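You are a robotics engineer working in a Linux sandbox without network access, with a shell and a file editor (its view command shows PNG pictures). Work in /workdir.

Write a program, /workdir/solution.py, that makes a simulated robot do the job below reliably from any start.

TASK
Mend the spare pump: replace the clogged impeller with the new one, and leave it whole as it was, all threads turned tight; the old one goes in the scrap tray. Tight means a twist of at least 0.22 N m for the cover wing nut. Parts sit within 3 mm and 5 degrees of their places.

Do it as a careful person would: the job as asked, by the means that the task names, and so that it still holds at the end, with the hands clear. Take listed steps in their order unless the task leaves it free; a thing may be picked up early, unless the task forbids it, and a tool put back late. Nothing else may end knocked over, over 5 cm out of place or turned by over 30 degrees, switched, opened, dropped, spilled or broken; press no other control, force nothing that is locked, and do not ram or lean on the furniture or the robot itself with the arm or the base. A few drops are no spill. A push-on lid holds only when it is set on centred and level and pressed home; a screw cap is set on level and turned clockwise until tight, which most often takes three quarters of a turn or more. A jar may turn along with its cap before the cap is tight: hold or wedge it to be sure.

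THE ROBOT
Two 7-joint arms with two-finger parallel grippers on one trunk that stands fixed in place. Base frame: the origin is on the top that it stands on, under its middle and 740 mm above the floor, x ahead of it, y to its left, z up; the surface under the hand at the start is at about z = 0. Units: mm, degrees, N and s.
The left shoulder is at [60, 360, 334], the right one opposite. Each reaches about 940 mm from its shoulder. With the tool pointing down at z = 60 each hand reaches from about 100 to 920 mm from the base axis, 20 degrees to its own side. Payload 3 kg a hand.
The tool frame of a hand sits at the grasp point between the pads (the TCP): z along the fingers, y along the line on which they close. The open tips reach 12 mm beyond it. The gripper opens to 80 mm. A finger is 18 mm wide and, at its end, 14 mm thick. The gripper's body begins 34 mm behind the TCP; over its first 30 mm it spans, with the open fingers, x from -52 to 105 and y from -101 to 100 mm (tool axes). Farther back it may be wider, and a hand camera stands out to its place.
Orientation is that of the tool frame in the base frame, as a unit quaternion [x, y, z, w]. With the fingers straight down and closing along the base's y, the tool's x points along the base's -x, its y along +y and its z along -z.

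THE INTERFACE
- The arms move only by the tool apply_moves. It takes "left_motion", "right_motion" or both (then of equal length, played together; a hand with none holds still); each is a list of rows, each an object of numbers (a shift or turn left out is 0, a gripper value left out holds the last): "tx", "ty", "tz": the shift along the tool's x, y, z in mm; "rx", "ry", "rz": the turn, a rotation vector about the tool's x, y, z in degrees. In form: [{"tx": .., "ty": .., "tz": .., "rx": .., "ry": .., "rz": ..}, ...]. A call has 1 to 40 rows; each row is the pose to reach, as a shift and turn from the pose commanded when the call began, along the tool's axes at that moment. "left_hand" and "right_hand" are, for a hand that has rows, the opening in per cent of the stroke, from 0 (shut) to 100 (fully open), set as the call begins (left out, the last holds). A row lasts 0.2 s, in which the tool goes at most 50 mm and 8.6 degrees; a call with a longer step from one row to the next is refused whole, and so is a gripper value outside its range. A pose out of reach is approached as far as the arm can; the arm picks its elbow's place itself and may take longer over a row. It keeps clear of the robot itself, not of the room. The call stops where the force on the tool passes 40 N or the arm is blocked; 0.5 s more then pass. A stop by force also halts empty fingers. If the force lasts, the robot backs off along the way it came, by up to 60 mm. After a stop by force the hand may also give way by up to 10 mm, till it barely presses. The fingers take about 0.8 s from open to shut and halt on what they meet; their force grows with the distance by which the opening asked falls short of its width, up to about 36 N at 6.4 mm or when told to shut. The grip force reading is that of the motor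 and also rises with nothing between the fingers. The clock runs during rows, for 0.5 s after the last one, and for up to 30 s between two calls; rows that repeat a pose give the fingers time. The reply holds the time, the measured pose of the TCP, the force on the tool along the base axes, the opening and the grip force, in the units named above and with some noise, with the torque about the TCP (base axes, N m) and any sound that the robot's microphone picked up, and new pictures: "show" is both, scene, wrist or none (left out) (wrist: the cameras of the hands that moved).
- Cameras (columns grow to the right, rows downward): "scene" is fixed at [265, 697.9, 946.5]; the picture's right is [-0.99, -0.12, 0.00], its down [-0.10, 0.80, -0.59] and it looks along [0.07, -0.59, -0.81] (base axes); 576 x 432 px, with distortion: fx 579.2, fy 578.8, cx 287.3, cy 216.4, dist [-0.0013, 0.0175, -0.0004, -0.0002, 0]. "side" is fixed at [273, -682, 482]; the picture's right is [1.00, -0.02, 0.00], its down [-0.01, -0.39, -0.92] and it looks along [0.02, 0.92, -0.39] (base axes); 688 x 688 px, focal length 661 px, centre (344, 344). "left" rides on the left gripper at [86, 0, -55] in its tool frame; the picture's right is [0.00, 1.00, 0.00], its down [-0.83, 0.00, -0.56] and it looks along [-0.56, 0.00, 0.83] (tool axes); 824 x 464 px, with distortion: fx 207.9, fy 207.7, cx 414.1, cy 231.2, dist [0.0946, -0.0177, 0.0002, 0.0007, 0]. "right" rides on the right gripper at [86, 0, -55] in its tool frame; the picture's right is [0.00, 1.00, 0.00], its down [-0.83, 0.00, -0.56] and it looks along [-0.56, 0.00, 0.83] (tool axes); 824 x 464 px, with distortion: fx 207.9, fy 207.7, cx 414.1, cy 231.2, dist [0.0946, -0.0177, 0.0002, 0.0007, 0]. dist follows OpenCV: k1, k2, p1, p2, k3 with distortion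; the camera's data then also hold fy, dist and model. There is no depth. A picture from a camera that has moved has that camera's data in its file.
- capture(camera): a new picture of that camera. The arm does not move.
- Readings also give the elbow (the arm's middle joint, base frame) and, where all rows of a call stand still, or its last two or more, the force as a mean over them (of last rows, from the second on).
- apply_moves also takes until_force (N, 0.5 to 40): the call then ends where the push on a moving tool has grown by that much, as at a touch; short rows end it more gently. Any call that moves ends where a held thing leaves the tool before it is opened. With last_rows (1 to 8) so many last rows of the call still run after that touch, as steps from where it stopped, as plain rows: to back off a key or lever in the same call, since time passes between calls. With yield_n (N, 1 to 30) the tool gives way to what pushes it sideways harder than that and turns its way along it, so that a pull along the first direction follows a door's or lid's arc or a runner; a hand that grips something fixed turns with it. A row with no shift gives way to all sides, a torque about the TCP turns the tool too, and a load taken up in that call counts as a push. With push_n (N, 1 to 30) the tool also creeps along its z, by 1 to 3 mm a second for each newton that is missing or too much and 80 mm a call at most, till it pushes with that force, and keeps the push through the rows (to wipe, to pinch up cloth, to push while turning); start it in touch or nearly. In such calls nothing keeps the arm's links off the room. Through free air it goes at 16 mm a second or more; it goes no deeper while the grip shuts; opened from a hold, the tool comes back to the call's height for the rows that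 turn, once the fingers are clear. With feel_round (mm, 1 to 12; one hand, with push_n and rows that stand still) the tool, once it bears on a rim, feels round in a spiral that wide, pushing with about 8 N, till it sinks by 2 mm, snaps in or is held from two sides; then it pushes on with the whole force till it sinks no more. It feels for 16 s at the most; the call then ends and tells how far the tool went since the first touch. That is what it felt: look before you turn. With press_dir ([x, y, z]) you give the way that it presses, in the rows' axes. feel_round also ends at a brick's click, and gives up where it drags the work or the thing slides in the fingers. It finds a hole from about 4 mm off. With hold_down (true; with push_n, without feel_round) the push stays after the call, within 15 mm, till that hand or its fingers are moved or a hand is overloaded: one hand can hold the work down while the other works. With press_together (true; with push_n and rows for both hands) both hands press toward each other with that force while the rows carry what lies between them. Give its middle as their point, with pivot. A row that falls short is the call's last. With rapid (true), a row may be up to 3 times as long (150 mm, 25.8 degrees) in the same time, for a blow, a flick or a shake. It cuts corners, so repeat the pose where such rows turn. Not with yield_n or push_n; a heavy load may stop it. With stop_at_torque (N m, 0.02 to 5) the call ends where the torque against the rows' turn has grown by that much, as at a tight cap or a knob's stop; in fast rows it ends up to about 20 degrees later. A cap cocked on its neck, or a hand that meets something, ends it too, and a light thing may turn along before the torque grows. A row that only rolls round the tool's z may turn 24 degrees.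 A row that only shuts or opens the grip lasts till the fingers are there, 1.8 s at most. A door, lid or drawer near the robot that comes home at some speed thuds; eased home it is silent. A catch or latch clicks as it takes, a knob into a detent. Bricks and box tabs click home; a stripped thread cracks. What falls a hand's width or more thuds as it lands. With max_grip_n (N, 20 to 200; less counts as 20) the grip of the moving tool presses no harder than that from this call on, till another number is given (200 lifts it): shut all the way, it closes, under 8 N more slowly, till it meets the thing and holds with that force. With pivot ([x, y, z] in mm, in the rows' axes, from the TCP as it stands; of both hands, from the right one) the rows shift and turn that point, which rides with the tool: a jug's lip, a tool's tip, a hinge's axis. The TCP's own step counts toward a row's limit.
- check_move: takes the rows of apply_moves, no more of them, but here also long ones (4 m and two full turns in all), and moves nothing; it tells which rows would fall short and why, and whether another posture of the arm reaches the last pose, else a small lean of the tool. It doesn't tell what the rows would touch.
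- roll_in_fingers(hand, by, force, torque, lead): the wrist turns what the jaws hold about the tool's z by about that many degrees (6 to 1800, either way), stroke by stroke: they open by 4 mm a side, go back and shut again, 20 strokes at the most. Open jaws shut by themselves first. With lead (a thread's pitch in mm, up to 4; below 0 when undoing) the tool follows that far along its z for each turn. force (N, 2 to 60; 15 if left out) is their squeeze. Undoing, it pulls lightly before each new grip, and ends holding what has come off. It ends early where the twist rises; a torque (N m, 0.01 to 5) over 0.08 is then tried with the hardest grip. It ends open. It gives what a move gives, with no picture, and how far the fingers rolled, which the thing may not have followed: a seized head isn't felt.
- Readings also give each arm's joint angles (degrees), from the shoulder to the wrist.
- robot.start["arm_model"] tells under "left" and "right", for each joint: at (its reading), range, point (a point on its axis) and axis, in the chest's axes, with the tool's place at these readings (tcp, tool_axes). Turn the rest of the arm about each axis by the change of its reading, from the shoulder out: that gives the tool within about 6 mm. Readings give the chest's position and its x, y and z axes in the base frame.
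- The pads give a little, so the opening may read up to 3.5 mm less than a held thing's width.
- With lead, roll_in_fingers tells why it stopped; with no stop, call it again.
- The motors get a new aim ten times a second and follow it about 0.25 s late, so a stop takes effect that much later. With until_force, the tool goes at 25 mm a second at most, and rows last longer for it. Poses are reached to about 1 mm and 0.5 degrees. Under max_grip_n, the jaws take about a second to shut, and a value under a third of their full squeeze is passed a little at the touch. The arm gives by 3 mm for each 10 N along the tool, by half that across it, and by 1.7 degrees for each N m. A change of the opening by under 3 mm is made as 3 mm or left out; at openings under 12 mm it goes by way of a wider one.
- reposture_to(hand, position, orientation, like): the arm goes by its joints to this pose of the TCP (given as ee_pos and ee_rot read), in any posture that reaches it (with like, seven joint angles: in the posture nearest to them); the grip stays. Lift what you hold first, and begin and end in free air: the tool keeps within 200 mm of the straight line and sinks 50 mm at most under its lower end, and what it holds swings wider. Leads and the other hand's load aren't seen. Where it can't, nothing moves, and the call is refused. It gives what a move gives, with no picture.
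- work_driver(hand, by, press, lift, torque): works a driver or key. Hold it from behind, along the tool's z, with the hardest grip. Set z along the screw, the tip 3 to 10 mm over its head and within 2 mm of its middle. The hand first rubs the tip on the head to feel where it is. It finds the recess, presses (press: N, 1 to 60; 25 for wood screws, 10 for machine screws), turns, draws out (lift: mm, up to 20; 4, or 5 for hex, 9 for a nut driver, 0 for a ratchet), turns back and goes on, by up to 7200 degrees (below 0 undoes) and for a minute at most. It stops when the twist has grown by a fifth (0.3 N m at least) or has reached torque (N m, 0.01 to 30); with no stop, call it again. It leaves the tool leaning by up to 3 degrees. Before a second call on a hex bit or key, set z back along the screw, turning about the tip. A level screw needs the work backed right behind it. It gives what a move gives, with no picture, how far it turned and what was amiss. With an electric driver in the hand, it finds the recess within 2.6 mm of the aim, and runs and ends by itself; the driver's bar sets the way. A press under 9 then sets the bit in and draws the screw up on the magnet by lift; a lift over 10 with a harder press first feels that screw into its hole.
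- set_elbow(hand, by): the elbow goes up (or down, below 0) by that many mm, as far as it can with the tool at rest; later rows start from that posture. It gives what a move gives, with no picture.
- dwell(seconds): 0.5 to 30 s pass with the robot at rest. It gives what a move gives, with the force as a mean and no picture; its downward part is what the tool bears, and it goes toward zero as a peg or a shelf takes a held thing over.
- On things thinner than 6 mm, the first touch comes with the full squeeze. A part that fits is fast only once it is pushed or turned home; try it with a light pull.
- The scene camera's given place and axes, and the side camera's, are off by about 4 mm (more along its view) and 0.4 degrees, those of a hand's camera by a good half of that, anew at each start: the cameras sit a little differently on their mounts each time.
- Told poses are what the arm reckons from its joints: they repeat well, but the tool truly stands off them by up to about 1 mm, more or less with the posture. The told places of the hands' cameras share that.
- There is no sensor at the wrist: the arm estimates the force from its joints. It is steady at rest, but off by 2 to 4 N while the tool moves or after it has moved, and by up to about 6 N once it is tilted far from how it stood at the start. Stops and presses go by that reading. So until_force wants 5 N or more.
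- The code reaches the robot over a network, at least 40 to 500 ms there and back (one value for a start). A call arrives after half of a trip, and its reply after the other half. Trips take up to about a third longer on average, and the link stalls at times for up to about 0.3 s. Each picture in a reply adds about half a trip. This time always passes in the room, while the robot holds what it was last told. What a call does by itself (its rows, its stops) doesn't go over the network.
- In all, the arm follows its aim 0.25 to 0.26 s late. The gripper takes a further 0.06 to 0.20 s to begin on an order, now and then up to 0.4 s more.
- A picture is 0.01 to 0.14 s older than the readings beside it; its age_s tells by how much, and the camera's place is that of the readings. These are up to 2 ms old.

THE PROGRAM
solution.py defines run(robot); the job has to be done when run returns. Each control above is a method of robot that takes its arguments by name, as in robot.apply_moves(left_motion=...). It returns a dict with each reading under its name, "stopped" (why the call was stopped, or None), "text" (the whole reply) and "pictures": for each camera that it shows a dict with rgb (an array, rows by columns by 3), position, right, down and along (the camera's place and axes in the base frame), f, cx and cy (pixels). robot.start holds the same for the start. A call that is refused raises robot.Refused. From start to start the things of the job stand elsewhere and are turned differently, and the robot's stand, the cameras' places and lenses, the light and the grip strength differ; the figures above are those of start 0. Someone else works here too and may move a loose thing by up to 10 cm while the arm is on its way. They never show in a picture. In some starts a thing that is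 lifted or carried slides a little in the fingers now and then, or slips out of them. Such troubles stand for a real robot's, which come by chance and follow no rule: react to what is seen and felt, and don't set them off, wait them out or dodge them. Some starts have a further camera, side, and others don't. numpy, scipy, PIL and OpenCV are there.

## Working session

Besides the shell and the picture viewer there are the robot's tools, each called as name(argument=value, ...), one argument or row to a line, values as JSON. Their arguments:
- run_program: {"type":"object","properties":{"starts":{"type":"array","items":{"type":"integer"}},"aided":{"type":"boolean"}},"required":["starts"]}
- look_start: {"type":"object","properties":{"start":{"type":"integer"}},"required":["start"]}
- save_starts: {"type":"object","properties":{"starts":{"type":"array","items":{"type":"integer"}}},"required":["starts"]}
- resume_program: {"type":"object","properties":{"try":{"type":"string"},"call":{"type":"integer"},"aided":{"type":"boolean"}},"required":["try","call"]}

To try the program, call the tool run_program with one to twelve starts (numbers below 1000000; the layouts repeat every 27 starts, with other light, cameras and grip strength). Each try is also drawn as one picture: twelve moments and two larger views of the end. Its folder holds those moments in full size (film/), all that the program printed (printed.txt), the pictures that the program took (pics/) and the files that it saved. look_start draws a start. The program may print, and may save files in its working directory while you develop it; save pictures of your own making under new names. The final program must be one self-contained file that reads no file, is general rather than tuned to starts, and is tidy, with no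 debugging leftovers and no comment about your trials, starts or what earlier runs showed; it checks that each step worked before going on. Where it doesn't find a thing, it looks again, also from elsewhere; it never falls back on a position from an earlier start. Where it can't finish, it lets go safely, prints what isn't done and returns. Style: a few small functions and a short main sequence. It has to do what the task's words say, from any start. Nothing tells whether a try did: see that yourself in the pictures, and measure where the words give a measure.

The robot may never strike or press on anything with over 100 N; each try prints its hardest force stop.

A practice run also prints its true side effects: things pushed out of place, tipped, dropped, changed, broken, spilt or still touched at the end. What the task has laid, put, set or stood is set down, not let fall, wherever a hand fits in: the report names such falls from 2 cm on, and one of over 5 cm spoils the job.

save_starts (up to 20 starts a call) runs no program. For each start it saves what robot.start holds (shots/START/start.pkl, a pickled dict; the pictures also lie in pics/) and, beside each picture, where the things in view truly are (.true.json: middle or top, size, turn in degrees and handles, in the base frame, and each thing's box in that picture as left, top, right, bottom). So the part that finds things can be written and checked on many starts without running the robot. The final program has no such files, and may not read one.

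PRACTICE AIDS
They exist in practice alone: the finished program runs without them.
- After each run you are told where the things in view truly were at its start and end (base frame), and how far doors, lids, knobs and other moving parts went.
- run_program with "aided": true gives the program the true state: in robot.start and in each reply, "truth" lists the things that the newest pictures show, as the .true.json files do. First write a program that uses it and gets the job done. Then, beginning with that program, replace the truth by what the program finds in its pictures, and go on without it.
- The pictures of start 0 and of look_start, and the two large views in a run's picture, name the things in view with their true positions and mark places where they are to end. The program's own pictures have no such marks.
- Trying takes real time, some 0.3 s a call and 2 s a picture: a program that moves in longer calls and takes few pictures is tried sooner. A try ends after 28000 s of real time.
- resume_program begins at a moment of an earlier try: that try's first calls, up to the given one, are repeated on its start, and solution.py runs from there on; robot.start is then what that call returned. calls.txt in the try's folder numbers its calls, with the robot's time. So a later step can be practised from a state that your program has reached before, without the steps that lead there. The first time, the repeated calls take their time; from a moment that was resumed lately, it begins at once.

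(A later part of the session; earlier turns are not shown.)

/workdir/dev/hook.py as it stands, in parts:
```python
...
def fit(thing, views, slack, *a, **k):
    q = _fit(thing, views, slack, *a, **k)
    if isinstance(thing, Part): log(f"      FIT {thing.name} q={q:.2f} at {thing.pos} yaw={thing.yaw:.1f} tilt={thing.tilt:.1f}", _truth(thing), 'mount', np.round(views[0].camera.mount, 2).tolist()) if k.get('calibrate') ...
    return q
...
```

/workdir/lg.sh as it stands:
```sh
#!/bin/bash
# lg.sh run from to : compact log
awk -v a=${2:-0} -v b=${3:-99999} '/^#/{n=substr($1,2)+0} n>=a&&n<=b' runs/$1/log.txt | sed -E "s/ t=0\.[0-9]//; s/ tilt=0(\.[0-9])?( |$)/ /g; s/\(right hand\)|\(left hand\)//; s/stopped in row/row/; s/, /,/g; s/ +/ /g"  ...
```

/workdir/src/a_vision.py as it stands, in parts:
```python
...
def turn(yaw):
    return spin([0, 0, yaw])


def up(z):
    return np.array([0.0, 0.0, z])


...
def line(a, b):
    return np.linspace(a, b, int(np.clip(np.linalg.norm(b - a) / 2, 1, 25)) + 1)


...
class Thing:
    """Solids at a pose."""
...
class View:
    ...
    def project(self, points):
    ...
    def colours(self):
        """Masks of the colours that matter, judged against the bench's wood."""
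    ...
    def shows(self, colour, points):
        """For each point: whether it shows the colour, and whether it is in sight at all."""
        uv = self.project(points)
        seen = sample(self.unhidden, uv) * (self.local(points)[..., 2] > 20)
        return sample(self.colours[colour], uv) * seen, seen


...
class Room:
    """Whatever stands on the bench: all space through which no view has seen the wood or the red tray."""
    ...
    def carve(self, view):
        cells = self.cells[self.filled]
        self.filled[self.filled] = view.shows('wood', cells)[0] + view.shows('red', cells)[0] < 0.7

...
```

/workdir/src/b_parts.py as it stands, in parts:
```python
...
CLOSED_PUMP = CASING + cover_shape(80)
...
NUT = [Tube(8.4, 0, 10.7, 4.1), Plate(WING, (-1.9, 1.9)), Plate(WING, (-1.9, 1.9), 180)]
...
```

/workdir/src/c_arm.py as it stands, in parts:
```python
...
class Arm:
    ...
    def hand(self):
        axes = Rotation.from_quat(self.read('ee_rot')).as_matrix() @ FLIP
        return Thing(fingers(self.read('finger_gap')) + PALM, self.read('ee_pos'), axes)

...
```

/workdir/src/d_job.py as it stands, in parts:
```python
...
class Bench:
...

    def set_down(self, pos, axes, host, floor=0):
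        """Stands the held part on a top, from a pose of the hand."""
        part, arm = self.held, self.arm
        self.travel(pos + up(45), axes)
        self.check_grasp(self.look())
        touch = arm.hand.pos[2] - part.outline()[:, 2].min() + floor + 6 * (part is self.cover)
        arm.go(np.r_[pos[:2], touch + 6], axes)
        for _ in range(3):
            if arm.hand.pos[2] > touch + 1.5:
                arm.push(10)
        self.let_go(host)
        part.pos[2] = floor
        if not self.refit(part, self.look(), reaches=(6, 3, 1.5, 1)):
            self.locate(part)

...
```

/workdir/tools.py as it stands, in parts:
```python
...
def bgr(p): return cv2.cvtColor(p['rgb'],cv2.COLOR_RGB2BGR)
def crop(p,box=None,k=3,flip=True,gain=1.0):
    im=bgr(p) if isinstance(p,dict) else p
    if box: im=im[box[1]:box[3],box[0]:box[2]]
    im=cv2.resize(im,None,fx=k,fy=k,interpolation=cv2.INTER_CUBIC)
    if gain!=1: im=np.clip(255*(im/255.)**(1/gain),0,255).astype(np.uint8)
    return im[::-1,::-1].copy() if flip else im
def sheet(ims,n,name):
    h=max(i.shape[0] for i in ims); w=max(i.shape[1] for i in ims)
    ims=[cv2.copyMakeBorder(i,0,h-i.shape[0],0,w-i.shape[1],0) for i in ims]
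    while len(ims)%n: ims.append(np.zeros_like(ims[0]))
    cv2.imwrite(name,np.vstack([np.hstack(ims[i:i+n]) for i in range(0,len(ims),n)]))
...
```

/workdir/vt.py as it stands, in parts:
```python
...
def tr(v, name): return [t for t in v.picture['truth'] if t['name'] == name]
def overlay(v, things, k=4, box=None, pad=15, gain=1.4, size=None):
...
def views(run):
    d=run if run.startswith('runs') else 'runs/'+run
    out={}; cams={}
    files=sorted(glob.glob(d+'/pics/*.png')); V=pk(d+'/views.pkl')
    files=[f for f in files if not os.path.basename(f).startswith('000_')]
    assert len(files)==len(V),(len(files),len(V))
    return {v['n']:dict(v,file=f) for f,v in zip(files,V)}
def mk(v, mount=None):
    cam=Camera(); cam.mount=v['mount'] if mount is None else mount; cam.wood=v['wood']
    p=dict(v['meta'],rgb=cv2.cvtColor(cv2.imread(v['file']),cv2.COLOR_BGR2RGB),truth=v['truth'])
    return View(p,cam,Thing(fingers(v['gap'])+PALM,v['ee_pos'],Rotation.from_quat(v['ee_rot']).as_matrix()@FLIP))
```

View /workdir/runs/022_start2/film.png

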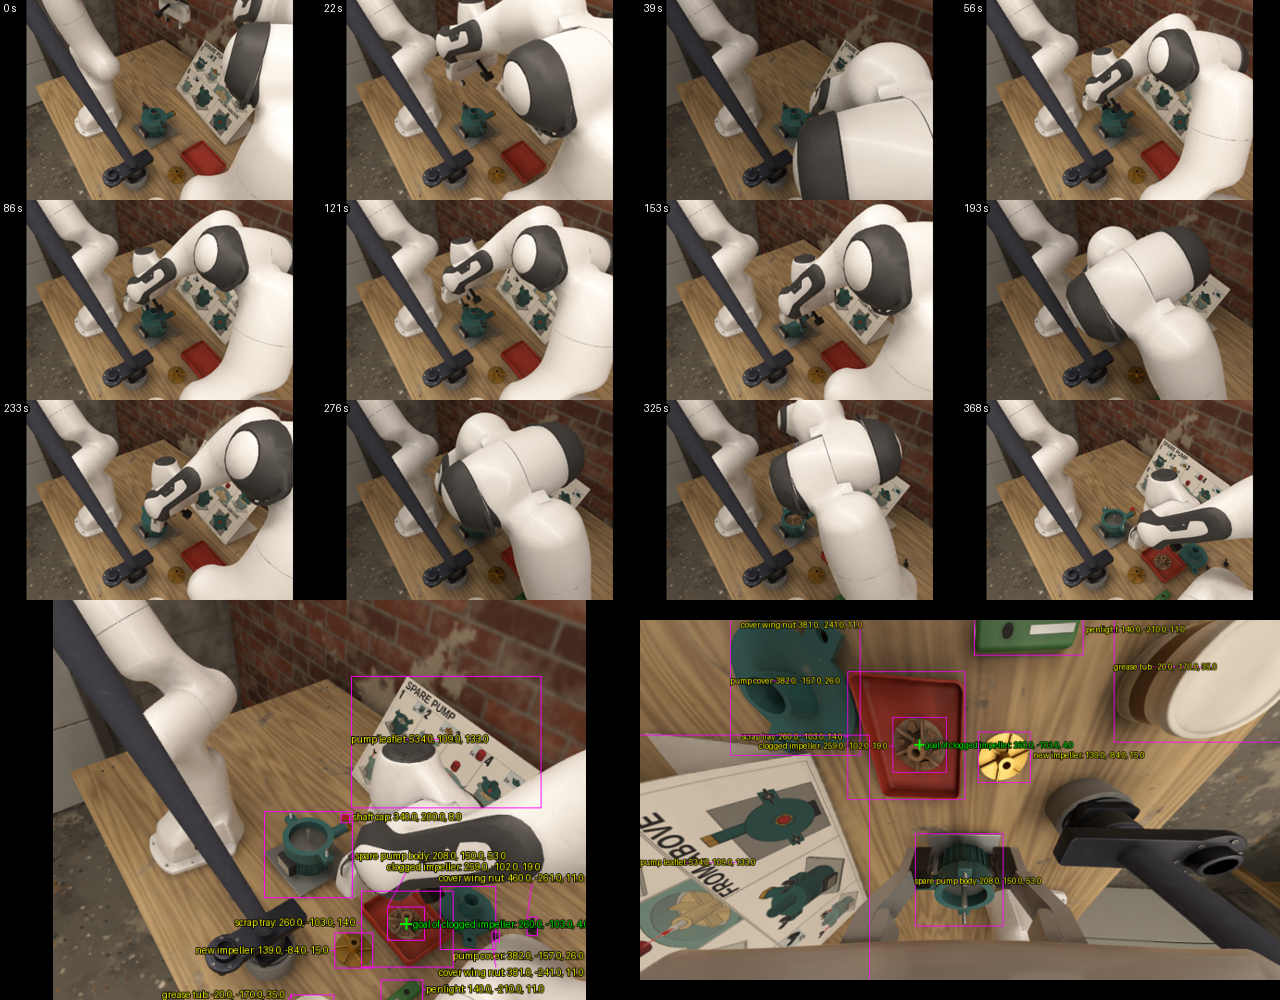

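```bash
cd /workdir && cat > roommap.py <<'E'
from vt import *
import sys
def roomof(run, upto=9999):
    V=views(run); R=Room(); cams={}
    for n,v in V.items():
        if n>upto: break
        if v['wood'] is None or (n<=7): v['wood']=None; v['mount']=np.zeros(6)
        w=mk(v)
        if w.hand.pos[2]>170 and v['gap']>26 and 'set_down' not in v['who']: R.carve(w)
    return R,V
def draw(R,k=3):
    f=ndimage.binary_opening(R.filled,np.ones((2,2,1)))
    h=(f*np.arange(1,25)).max(2)
    im=cv2.applyColorMap((h*10).astype(np.uint8),cv2.COLORMAP_JET); im[h==0]=255
    im=cv2.resize(im[::-1,::-1],None,fx=k,fy=k,interpolation=cv2.INTER_NEAREST)
    for x in range(0,701,100):
        r=int((134-(x+60)/6)*k); cv2.line(im,(0,r),(im.shape[1],r),(128,128,128)); cv2.putText(im,str(x),(0,r),0,.4,(0,0,0))
    for y in range(-600,601,100):
        c=int((220-(y+660)/6)*k); cv2.line(im,(c,0),(c,im.shape[0]),(128,128,128)); cv2.putText(im,str(y),(c,12),0,.4,(0,0,0))
    return im
if __name__=='__main__':
    sheet([draw(roomof(r)[0]) for r in sys.argv[1:]],2,'v/a.png')
E
python3 roommap.py 022_start2 022_start3 022_start7 022_start25
```

```text
(no output)
```

View /workdir/v/a.png

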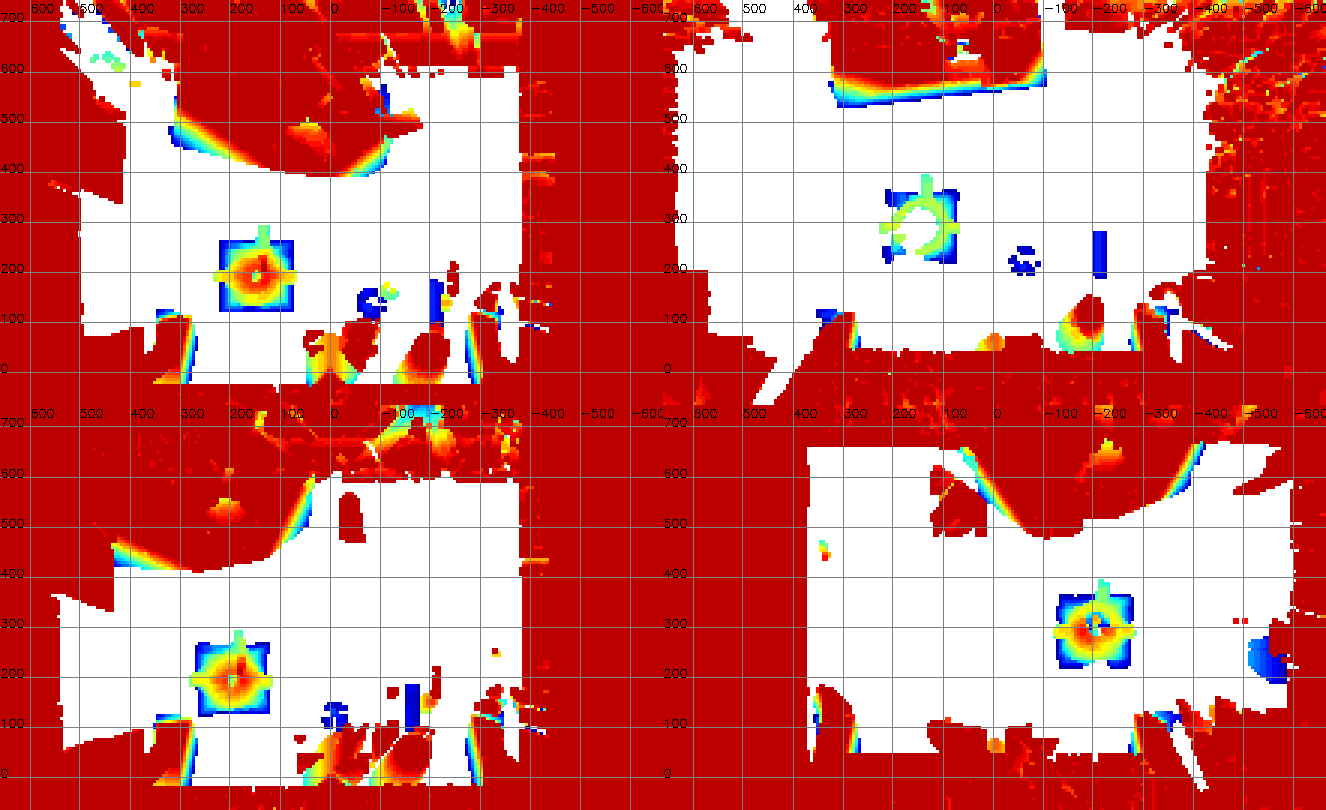

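```bash
cd /workdir && ./lg.sh 022_start25 392 397 | head -12; echo; ./lg.sh 022_start25 243 252; echo; ./lg.sh 022_start8 224 241; echo; ./lg.sh 022_start9 372 392
```

```text
#392 843.2 pick_up>close_on>go p=[319.2,59.9,13.8] y=-91.0 F=[0.0,0.3,-0.7] Mz=-0.03 gap=28.1 
#393 844.9 pick_up>close_on>grip p=[319.2,60.0,13.7] y=-91.0 F=[0.0,0.3,-0.6] Mz=-0.02 gap=16.1 
#395 847.6 watch_pump>travel>go p=[319.8,60.7,180.8] y=-91.1 F=[-0.7,0.9,-1.3] Mz=-0.14 gap=16.1 
#396 849.8 watch_pump>travel>go p=[312.9,-27.2,180.3] y=-67.8 F=[-0.7,0.6,-0.9] Mz=0.05 gap=0.0 ['heard: thud','row 3 : the held thing left the tool']
 MOVED cover wing nut [320. 61. 178.] y89 t0 -> [317. 29. 11.] y149 t0 z[0.0,23.0] | hand [-0.3 0.2 -2.8] y-180 -> [ -51. 25.1 -169.1] y-143
Traceback (most recent call last):
 File "solution.py",line 1033,in run
 try: _run(_Robot(robot))
 ~~~~^^^^^^^^^^^^^^^
 File "solution.py",line 963,in run
 step(bench)
 ~~~~^^^^^^^

#245 511.6 set_down>travel>go p=[293.3,-200.5,300.6] y=-90.0 F=[-1.1,-0.5,-2.7] Mz=-0.07 gap=21.9 
#246 515.8 set_down>travel>go p=[472.3,-352.0,298.8] y=15.1 t=9.7 F=[-2.1,1.0,-3.0] Mz=0.12 gap=21.9 
 MOVED clogged impeller [ 294. -200. 286.] y-90 t1 -> [ 474. -354. 285.] y15 t10 z[263.0,308.0] | hand [ -0.5 0.7 -14.6] y0 -> [ 0.5 -0.1 -14. ] y-0
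#247 518.5 set_down>travel>go p=[473.5,-351.8,80.1] y=15.1 t=10.0 F=[-0.6,1.1,-2.9] Mz=-0.18 gap=21.6 
 MOVED clogged impeller [ 474. -354. 285.] y15 t10 -> [ 475. -354. 62.] y14 t10 z[39.0,84.0] | hand [ 0.5 -0.1 -14. ] y-0 -> [ -0. 0.6 -18.3] y-1
#248 520.0 set_down>look>look p=[473.5,-351.8,79.6] y=15.1 t=9.9 F=[0.3,1.0,-3.2] Mz=-0.23 gap=21.6 
 FIT clogged impeller q=0.49 at [ 474.1 -357.1 50.3] yaw=94.3 tilt=9.8 err=[-0.9 -3.1 10.3] eyaw=-2 tilt=10 !!
 FIT clogged impeller q=0.88 at [ 475. -357.6 47.2] yaw=95.3 tilt=9.9 err=[-0. -3.6 7.2] eyaw=-1 tilt=10 !!
#249 523.7 scrap_impeller>set_down>go p=[472.0,-352.2,48.1] y=15.7 t=10.1 F=[-1.2,1.1,-3.2] Mz=0.05 gap=21.6 
#250 526.1 scrap_impeller>set_down>push p=[472.8,-352.3,42.1] y=15.6 t=10.0 F=[-0.8,2.3,2.2] Mz=-0.06 gap=21.6 
#251 528.2 set_down>let_go>grip p=[472.8,-352.2,42.2] y=15.7 t=10.1 F=[-0.3,0.8,-0.1] Mz=-0.19 gap=37.5 
 MOVED clogged impeller [ 474. -355. 25.] y14 t9 -> [ 474. -356. 19.] y14 t0 z[4.0,34.0] | hand [ -0.3 0. -17.4] y-2 -> [ -0.9 0. -23.5] y-2
#252 529.7 set_down>let_go>go p=[471.9,-351.5,72.8] y=15.1 t=10.1 F=[0.1,-0.7,-0.6] Mz=0.07 gap=37.5 

#224 481.8 close_on>look>look p=[237.3,45.0,29.6] y=90.0 F=[0.3,0.7,-1.2] Mz=-0.17 gap=37.8 
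 FIT new impeller q=0.89 at [237.1 44.8 0. ] yaw=-28.5 err=[ 0.1 -0.2 0. ] eyaw=-0 
#225 483.5 pick_up>close_on>go p=[237.3,45.0,29.6] y=90.0 F=[0.3,0.6,-1.1] Mz=-0.18 gap=37.8 
#226 485.1 pick_up>close_on>grip p=[237.1,45.1,29.5] y=90.0 F=[0.3,0.3,-1.1] Mz=-0.2 gap=21.4 
#227 487.1 watch_pump>travel>go p=[237.7,45.4,180.0] y=90.0 F=[0.6,-0.4,-3.1] Mz=-0.25 gap=20.1 
 MOVED new impeller [237. 45. 15.] y10 t0 -> [237. 47. 165.] y22 t17 z[137.0,193.0] | hand [ -0. 0.2 -14.5] y-80 -> [ 1.6 0.7 -15. ] y-68
#228 490.0 watch_pump>travel>go p=[295.0,200.0,180.6] y=110.2 F=[2.5,-0.1,-4.6] Mz=-0.12 gap=20.1 
#229 492.1 watch_pump>travel>go p=[294.8,199.9,146.2] y=110.2 F=[1.6,-1.0,-4.0] Mz=-0.07 gap=20.1 
#230 493.4 watch_pump>look>look p=[294.9,199.9,146.3] y=110.2 F=[1.6,-1.1,-4.0] Mz=-0.08 gap=20.1 
 FIT pump q=0.83 at [294.9 200.5 0. ] yaw=-0.1 
 FIT new impeller q=0.36 at [294.3 200.1 116.8] yaw=-8.0 err=[ 0.3 -0.9 13.8] eyaw=-12 tilt=17 !!
 FIT new impeller q=0.92 at [292.7 205.9 116.8] yaw=5.5 tilt=17.0 err=[-1.3 4.9 13.8] eyaw=2 tilt=17 !!
#231 497.2 fit_impeller>put_on>go p=[296.1,194.0,136.8] y=96.8 F=[0.9,0.9,-3.5] Mz=0.09 gap=20.1 
#232 498.7 fit_impeller>put_on>go p=[295.8,194.2,137.6] y=96.3 F=[1.4,0.9,-3.7] Mz=-0.03 gap=20.1 
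#233 501.3 fit_impeller>put_on>push p=[295.6,194.6,129.2] y=96.3 F=[1.5,0.3,-3.0] Mz=-0.03 gap=20.1 ['row 7 : TOUCH']
#234 508.9 _run_code>fit_impeller>put_on p=[295.6,200.3,119.6] y=96.7 t=1.9 F=[0.8,0.9,-3.2] Mz=0.0 gap=20.1 ['the right tool went since the first touch: [0.0,5.7,-9.4]',
 MOVED new impeller [295. 196. 114.] y29 t17 -> [295. 199. 105.] y29 t5 z[86.0,123.0] | hand [ 1.4 0.4 -15.2] y-67 -> [ -0.8 0.5 -14.6] y-68
#235 510.3 watch_pump>travel>go p=[294.6,200.0,146.8] y=96.5 F=[1.4,0.6,-3.1] Mz=-0.11 gap=20.1 
#236 511.6 watch_pump>look>look p=[294.4,200.3,146.7] y=96.5 F=[1.4,0.6,-3.1] Mz=-0.11 gap=20.1 
 FIT pump q=0.86 at [294.9 200.3 0. ] yaw=-0.3 
 FIT new impeller q=0.51 at [293.8 204.6 117.2] yaw=-7.9 tilt=16.9 err=[-0.2 4.6 5.2] eyaw=1 tilt=6 !!
 FIT new impeller q=0.90 at [294. 201.8 116.4] yaw=-9.0 tilt=6.2 err=[0. 1.8 4.4] eyaw=0 tilt=6 !!
#237 515.3 fit_impeller>put_on>go p=[295.8,198.9,138.3] y=97.4 F=[0.4,1.4,-3.3] Mz=0.01 gap=20.1 
#238 516.8 fit_impeller>put_on>go p=[295.3,198.3,138.2] y=97.4 F=[1.0,1.3,-4.1] Mz=0.0 gap=20.1 
#239 520.3 fit_impeller>put_on>push p=[295.1,199.6,122.4] y=97.4 F=[2.5,2.1,-4.6] Mz=-0.01 gap=20.1 ['row 11 : TOUCH']
#240 527.6 _run_code>fit_impeller>put_on p=[294.6,201.8,96.0] y=96.8 t=2.3 F=[1.7,-0.3,-3.4] Mz=-0.11 gap=20.1 ['the right tool went since the first touch: [-0.6,2.2,-26.
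 MOVED new impeller [295. 199. 107.] y30 t6 -> [295. 200. 81.] y29 t0 z[66.0,96.0] | hand [ -0.6 0. -15.4] y-67 -> [ -1.2 -0.2 -15.1] y-68
#241 529.2 fit_impeller>let_go>grip p=[294.6,202.1,96.3] y=96.9 t=2.2 F=[1.5,0.0,-1.4] Mz=-0.1 gap=38.1 

#373 567.4 close_on>travel>go p=[500.1,-199.6,180.3] y=119.3 F=[-0.4,0.6,-0.5] Mz=0.07 gap=27.9 
#374 568.8 close_on>travel>go p=[499.5,-200.2,41.5] y=119.2 F=[0.9,1.9,0.5] Mz=-0.12 gap=27.9 
 MOVED cover wing nut [ 500. -200. 11.] y-46 t0 -> [ 441. -249. 11.] y-28 t0 z[0.0,23.0] | hand [ -0.3 0.3 -169.3] y-165 -> [-14. 74.9 -30.5] y-147
#375 569.5 close_on>look>look p=[499.3,-200.5,41.8] y=119.1 F=[1.1,1.9,0.0] Mz=-0.12 gap=27.9 
 MOVED cover wing nut [ 441. -249. 11.] y-28 t0 -> [ 427. -262. 11.] y-29 t0 z[0.0,23.0] | hand [-14. 74.9 -30.5] y-147 -> [-18.6 93.1 -30.8] y-148
 FIT wing nut q=0.09 at [ 499.6 -200.2 -0. ] yaw=137.2 err=[72.6 61.8 -0. ] eyaw=-14 !!
#377 571.2 inspect>travel>go p=[499.1,-199.7,180.5] y=119.1 F=[1.1,0.7,-1.4] Mz=-0.08 gap=27.9 
#378 572.6 inspect>travel>go p=[500.1,-200.0,189.5] y=89.8 F=[1.0,0.9,-0.8] Mz=-0.12 gap=27.9 
#379 573.4 inspect>look>look p=[500.0,-200.0,189.2] y=90.2 F=[1.0,0.8,-0.9] Mz=-0.14 gap=27.9 
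 FIT wing nut q=0.10 at [ 498.7 -199.9 0. ] yaw=141.0 err=[71.7 62.1 0. ] eyaw=-10 !!
 FIT wing nut q=0.88 at [ 426.2 -262.5 -0. ] yaw=151.0 err=[-0.8 -0.5 -0. ] eyaw=-0 
#381 576.0 close_on>travel>go p=[425.2,-262.2,180.3] y=135.7 F=[1.3,1.3,0.4] Mz=-0.18 gap=27.9 
#382 577.4 close_on>travel>go p=[426.4,-262.8,41.7] y=136.1 F=[0.2,1.6,0.8] Mz=-0.21 gap=27.9 
#383 578.2 close_on>look>look p=[426.3,-263.0,41.8] y=136.0 F=[0.6,1.5,0.4] Mz=-0.2 gap=27.9 
 FIT wing nut q=0.89 at [ 426.3 -262.7 -0. ] yaw=151.2 err=[-0.7 -0.7 -0. ] eyaw=0 
#384 579.3 pick_up>close_on>go p=[426.5,-262.6,38.5] y=136.0 F=[0.9,1.1,0.2] Mz=-0.22 gap=27.9 
#385 581.1 pick_up>close_on>push p=[426.6,-262.7,13.2] y=136.0 F=[0.3,1.2,1.1] Mz=-0.15 gap=27.9 
#386 581.9 close_on>look>look p=[426.5,-262.8,13.4] y=136.0 F=[0.2,1.4,1.0] Mz=-0.15 gap=27.9 
 FIT wing nut q=0.86 at [ 426.2 -262.7 -0. ] yaw=151.3 err=[-0.8 -0.7 -0. ] eyaw=0 
#387 583.0 pick_up>close_on>go p=[426.4,-262.6,13.5] y=136.0 F=[0.9,1.8,0.9] Mz=-0.11 gap=27.9 
#388 584.2 pick_up>close_on>grip p=[426.2,-262.7,13.3] y=135.9 F=[1.0,2.1,0.3] Mz=-0.13 gap=15.5 
#390 585.9 watch_pump>travel>go p=[426.7,-262.4,180.2] y=136.1 F=[1.5,1.1,-2.4] Mz=-0.03 gap=15.5 
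#391 588.6 watch_pump>travel>go p=[245.3,84.1,180.6] y=174.7 F=[0.7,0.1,0.1] Mz=-0.07 gap=15.5 
#392 589.6 watch_pump>travel>go p=[242.9,82.3,129.6] y=175.2 F=[1.2,0.3,0.6] Mz=-0.05 gap=15.5 
```

```bash
cd /workdir && cat > t9.py <<'E'
from vt import *
V=views('022_start2'); ims=[]
P=np.array([[415,-90,15.],[425,-60,30]])
for n,v in V.items():
    if n>165: break
    if n<=7: v['wood']=None; v['mount']=np.zeros(6)
    w=mk(v)
    if w.hand.pos[2]>170 and v['gap']>26 and 'set_down' not in v['who']:
        s=w.shows('wood',P)[0]; print(n,w.hand.pos,s)
        if s.max()>0.5 and len(ims)<4:
            im=bgr(w.picture); o=im.copy(); o[w.colours['wood']>0]=(0,255,0)
            for u in w.project(P): cv2.circle(o,tuple(u.astype(int)),4,(0,0,255),1)
            ims+=[im,o]
sheet(ims,2,'v/a.png')
E
python3 t9.py
```

```text
5 [300.2 230.8 400. ] [0. 0.]
6 [ 300.7 -229.6  399. ] [0. 0.]
10 [198.5 157.5 301.1] [0. 0.]
13 [193.9 150.7 299.7] [0. 0.]
16 [193.9 150.7 180.1] [0. 0.]
19 [194.  151.7 180.2] [0. 0.]
22 [194.4 151.4 180.4] [0. 0.]
25 [260.8 -99.9 191.6] [0. 0.]
28 [200.4 -80.6 185.8] [0. 0.]Traceback (most recent call last):
  File "/workdir/t9.py", line 14, in <module>
    sheet(ims,2,'v/a.png')
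    ~~~~~^^^^^^^^^^^^^^^^^
  File "/workdir/tools.py", line 13, in sheet
    h=max(i.shape[0] for i in ims); w=max(i.shape[1] for i in ims)
ValueError: max() iterable argument is empty
```

View /workdir/v/a.png

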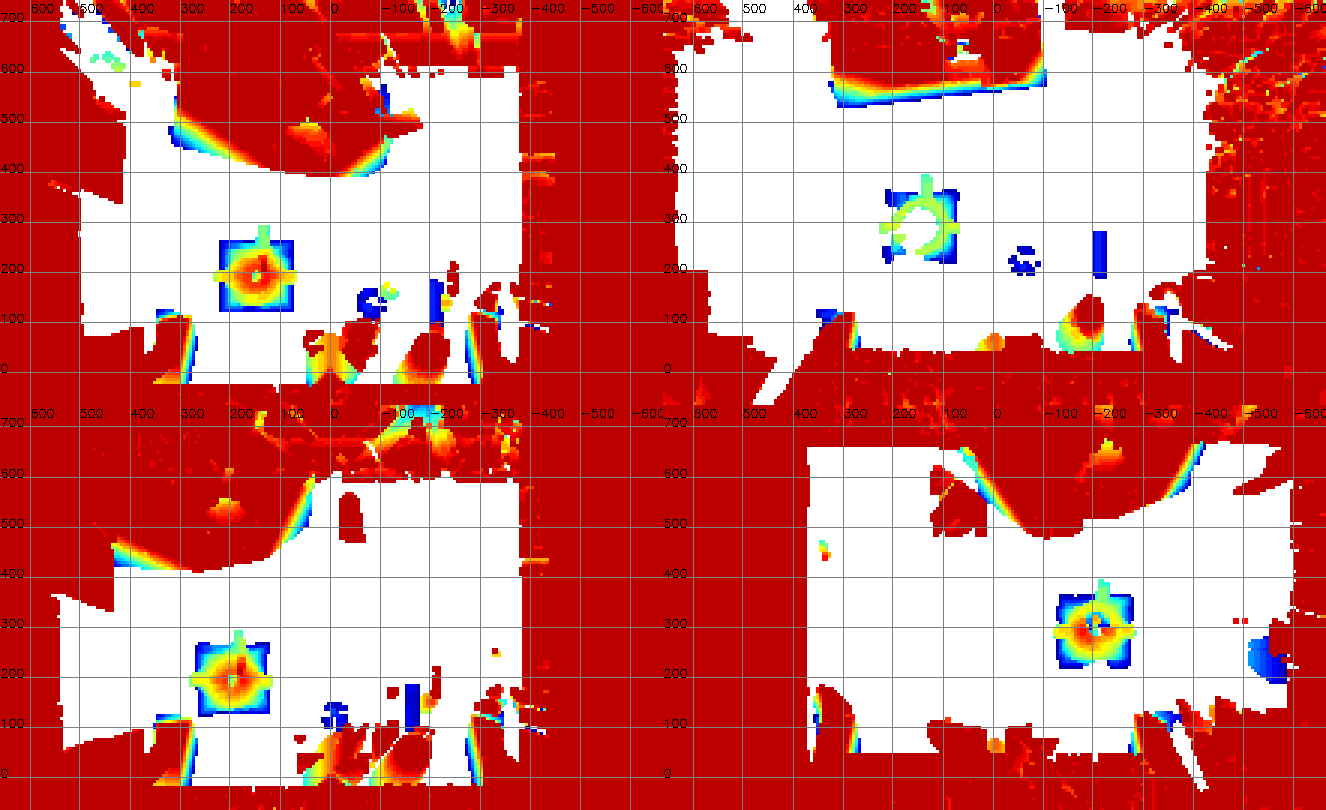

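```bash
cd /workdir && cat > t9.py <<'E'
from vt import *
ims=[]
for run,n,y in (('022_start4',33,268),('022_start5',None,268),('022_start2',None,218)):
    V=views(run)
    if n is None: n=[k for k,v in V.items() if 'watch' in v['who']][0]
    v=mk(V[n]); t=[t for t in tr(v,'cover wing nut') if abs(t['centre'][1]-y)<5][0]
    nut=Thing(NUT,[t['centre'][0],y-.4,94],turn(90)); pump=Thing(CLOSED_PUMP,[t['centre'][0],y-68.3,0])
    q=fit(nut,[v],(.5,.5,3,0,0,20),[pump]); print(run,q,nut.pos,nut.yaw,v.picture['rgb'].mean())
    u=v.project(nut.pos+up(10)).astype(int); b=(u[0]-45,u[1]-45,u[0]+45,u[1]+45)
    ims+=[crop(v.picture,b,5,True,1.8),overlay(v,[nut],5,np.array(b),gain=1.8)]
sheet(ims[::2]+ims[1::2],3,'v/a.png')
E
python3 t9.py; grep "FIT wing" runs/022_start*/log.txt | sed -E 's/.*start([0-9]+).*q=([0-9.]+).*/\1 \2/' | sort -n -k1 -k2 | awk '{a[$1]=a[$1]" "substr($2,3)} END{for(k in a) print k":"substr(a[k],1,60)}'
```

```text
022_start4 0.7699767351150513 [244.54 267.6   93.84] 90.34313606360115 113.46859045446936
022_start5 0.8193936944007874 [294.17 267.69  94.41] 89.99974421396671 130.0247870982591
022_start2 0.8591880798339844 [194.13 217.62  93.83] 89.54711081650217 107.6840187688316
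0: 77 79 81 81 82 83 85 85 86 86 88 89 89 90 91 91 93 95
1: 73 75 75 76 76 76 77 77 77 78 79 80 80 81 81 81 82 83 83 83
2: 78 80 82 84 84 85 87 87 87 88 88 89 89 91 92 92 95 97
3: 83 84 85 86 89 89 90 90 90 91 91 92 92 92 93 93 93 93 95 95
4: 53 58 59
5: 66 73 75 76 76 78 79 80 80 80 81 82 83 83 84 84 84 84 85 86
6: 62 68 82 83 84 84 85 86 86 88 88 89 89 89 90 90 91 91 91 91
7: 48 73 74 75 76 78 79 81 83 83 84 85 85 85 86 87 87 91 92
8: 79 81 81 81 81 82 84 84 86 87 87 87 88 89 89 89 90 90 90 91
9: 09 10 68 77 79 80 80 80 80 82 83 83 84 85 85 85 86 86 86 86
12: 81 81 85 85 85 86 86 86 87 87 88 88 88 88 89 89 89 89 89 89
25: 42 73 79 81 82 84 85 86 88 89 89 89 89 90 90 90 91 91 91 91
```

View /workdir/v/a.png

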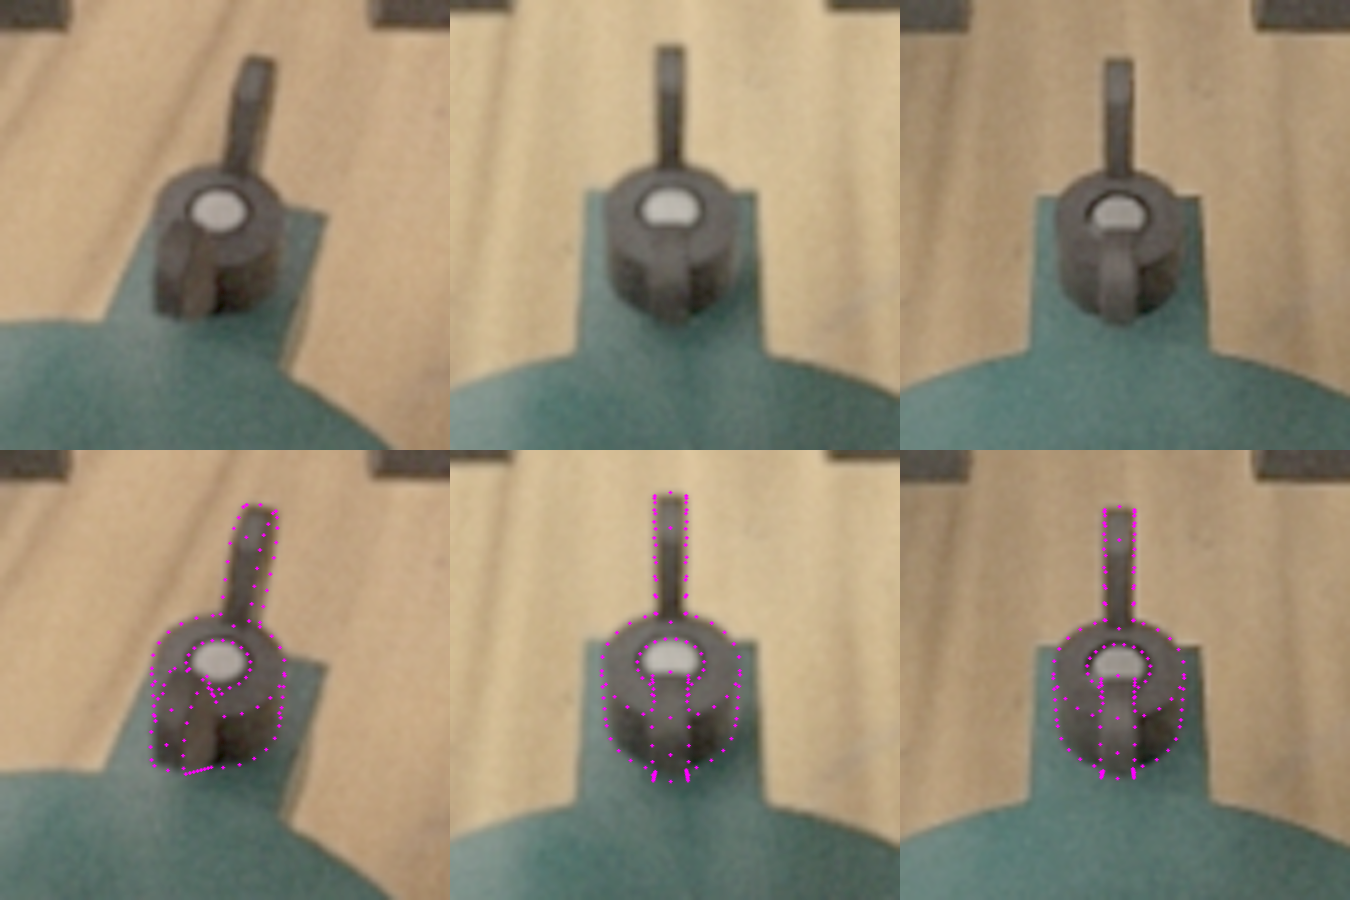

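```bash
cd /workdir && for s in 1 5 6 8 9 12; do echo "== $s"; grep -E "wrench>roll" runs/022_start$s/log.txt | sed -E 's/.* y=([-0-9.]+) .*Mz=([-0-9.]+) .*/\1:\2/' | tr '\n' ' ' | cut -c1-420; echo; grep -E "fit_cap>push" runs/022_start$s/log.txt | sed -E 's/.*p=\[.*, (.*)\] y.*F=\[.*, (.*)\] Mz.*gap=[0-9.]+/z \1 F \2/' | cut -c1-90; done; grep -h -E "heard" runs/022_start*/log.txt | sed -E "s/^#[0-9]+ [0-9.]+ //; s/ p=.*'heard/ heard/; s/'.*//" | sort | uniq -c; grep -c "since the first touch" runs/022_start*/log.txt | tr '\n' ' '
```

```text
== 1
166.6:0.02 161.6:0.0 156.6:-0.06 151.5:-0.02 146.8:-0.06 141.8:0.27 136.8:0.08 131.8:0.3 127.2:0.22 122.0:0.42 117.3:0.41 112.3:0.3 107.6:0.66 102.8:0.86 98.0:0.71 100.4:0.05 159.0:0.12 153.9:0.02 148.9:-0.02 143.9:-0.09 138.8:-0.08 134.1:0.15 129.3:0.32 124.1:0.22 119.4:0.39 114.3:0.33 109.4:0.48 104.5:0.55 99.7:0.33 95.1:0.58 90.2:0.69 85.4:0.73 80.5:0.84 82.8:0.19 

z 108.5 F 1.7 ['heard: snap', 'stopped in row 14 (right hand): TOUCH']
== 5
166.6:-0.11 161.9:-0.03 156.8:-0.03 151.5:-0.24 147.0:-0.1 142.0:0.04 137.2:0.21 132.2:0.07 127.3:0.06 122.4:0.09 117.5:0.39 112.4:0.39 107.8:0.27 102.7:0.69 97.9:0.52 93.1:0.75 95.5:0.08 172.3:-0.01 167.5:0.01 162.6:-0.06 157.5:-0.1 152.5:-0.09 148.0:0.02 142.9:0.15 138.1:0.23 133.1:0.31 128.0:0.22 123.4:0.32 118.3:0.23 113.7:0.5 108.7:0.61 103.6:0.69 98.9:0.7 101.3:-0.11 

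z 109.0 F 0.4 ['heard: snap', 'stopped in row 10 (right hand): TOUCH']
== 6
148.4:0.03 143.7:-0.03 138.5:0.04 133.5:0.0 128.7:0.05 124.1:0.15 119.0:0.27 113.8:0.27 109.2:0.03 104.3:0.05 99.3:0.15 94.3:0.46 89.7:0.37 84.8:0.7 79.9:0.75 82.5:0.01 172.0:0.01 167.1:0.16 162.1:0.03 156.9:0.01 152.0:-0.13 147.4:0.12 142.1:0.05 137.5:0.3 132.4:0.05 127.5:0.05 122.6:0.12 117.7:0.44 112.8:0.37 108.2:0.55 103.3:0.66 98.6:0.69 101.0:-0.02 

z 109.8 F -1.3 ['heard: snap', 'stopped in row 11 (right hand): TOUCH']
== 8
166.7:-0.16 161.9:-0.1 157.0:-0.15 151.5:-0.25 146.9:-0.06 142.2:0.05 137.4:0.12 132.2:-0.03 127.3:0.11 122.5:0.04 117.6:0.19 112.7:0.39 107.8:0.54 103.2:0.41 98.3:0.7 100.9:-0.07 173.3:0.23 168.6:0.07 163.4:-0.01 158.4:-0.12 153.5:-0.17 148.8:0.17 143.7:0.07 138.9:0.17 133.8:0.15 128.9:0.36 124.2:0.37 119.3:0.61 114.2:0.47 109.7:0.5 104.6:0.51 99.8:0.68 94.8:0.85 97.4:-0.03 129.6:-0.15 124.7:-0.1 119.7:-0.16 114.7:-

z 108.4 F -1.7 ['heard: snap', 'stopped in row 13 (right hand): TOUCH']
== 9
172.4:-0.16 167.4:-0.03 162.2:-0.09 157.0:-0.11 152.2:-0.08 147.4:0.08 142.7:-0.03 137.5:0.13 132.9:0.27 127.9:0.28 122.9:0.19 118.2:0.38 113.1:0.62 108.3:0.53 103.5:0.59 98.8:0.83 101.3:0.03 -172.4:0.09 -176.9:0.09 177.9:-0.05 172.9:-0.09 167.6:-0.22 163.1:-0.02 158.3:-0.03 153.3:0.0 148.4:0.13 143.6:0.2 138.7:0.3 133.7:0.38 129.0:0.44 124.1:0.65 119.1:0.65 114.4:0.79 117.0:0.0 

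z 108.4 F 1.5 ['heard: snap', 'stopped in row 12 (right hand): TOUCH']
== 12
163.4:0.04 158.6:0.1 153.7:0.07 148.4:0.15 143.5:0.25 139.0:0.16 134.2:0.27 129.2:0.29 124.2:0.45 119.3:0.8 114.5:0.58 109.5:0.86 104.8:0.8 107.7:0.26 168.5:0.17 163.7:0.0 158.4:0.04 153.2:-0.09 148.8:0.07 143.6:0.18 138.9:0.38 134.0:0.36 128.9:0.54 124.3:0.6 119.2:0.18 114.7:0.39 109.7:0.67 104.9:0.6 100.1:0.73 95.1:0.88 97.5:-0.02 

z 108.5 F 1.3 ['heard: snap', 'stopped in row 13 (right hand): TOUCH']
      7 _run_code>fit_cap>push heard: snap
     10 open_pump>take_off>push heard: pop
      1 watch_pump>travel>go heard: thud
runs/022_start0/log.txt:0 runs/022_start1/log.txt:0 runs/022_start12/log.txt:1 runs/022_start2/log.txt:0 runs/022_start25/log.txt:1 runs/022_start3/log.txt:0 runs/022_start4/log.txt:0 runs/022_start5/log.txt:1 runs/022_start6/log.txt:0 runs/022_start7/log.txt:0 runs/022_start8/log.txt:3 runs/022_start9/log.txt:2 
```

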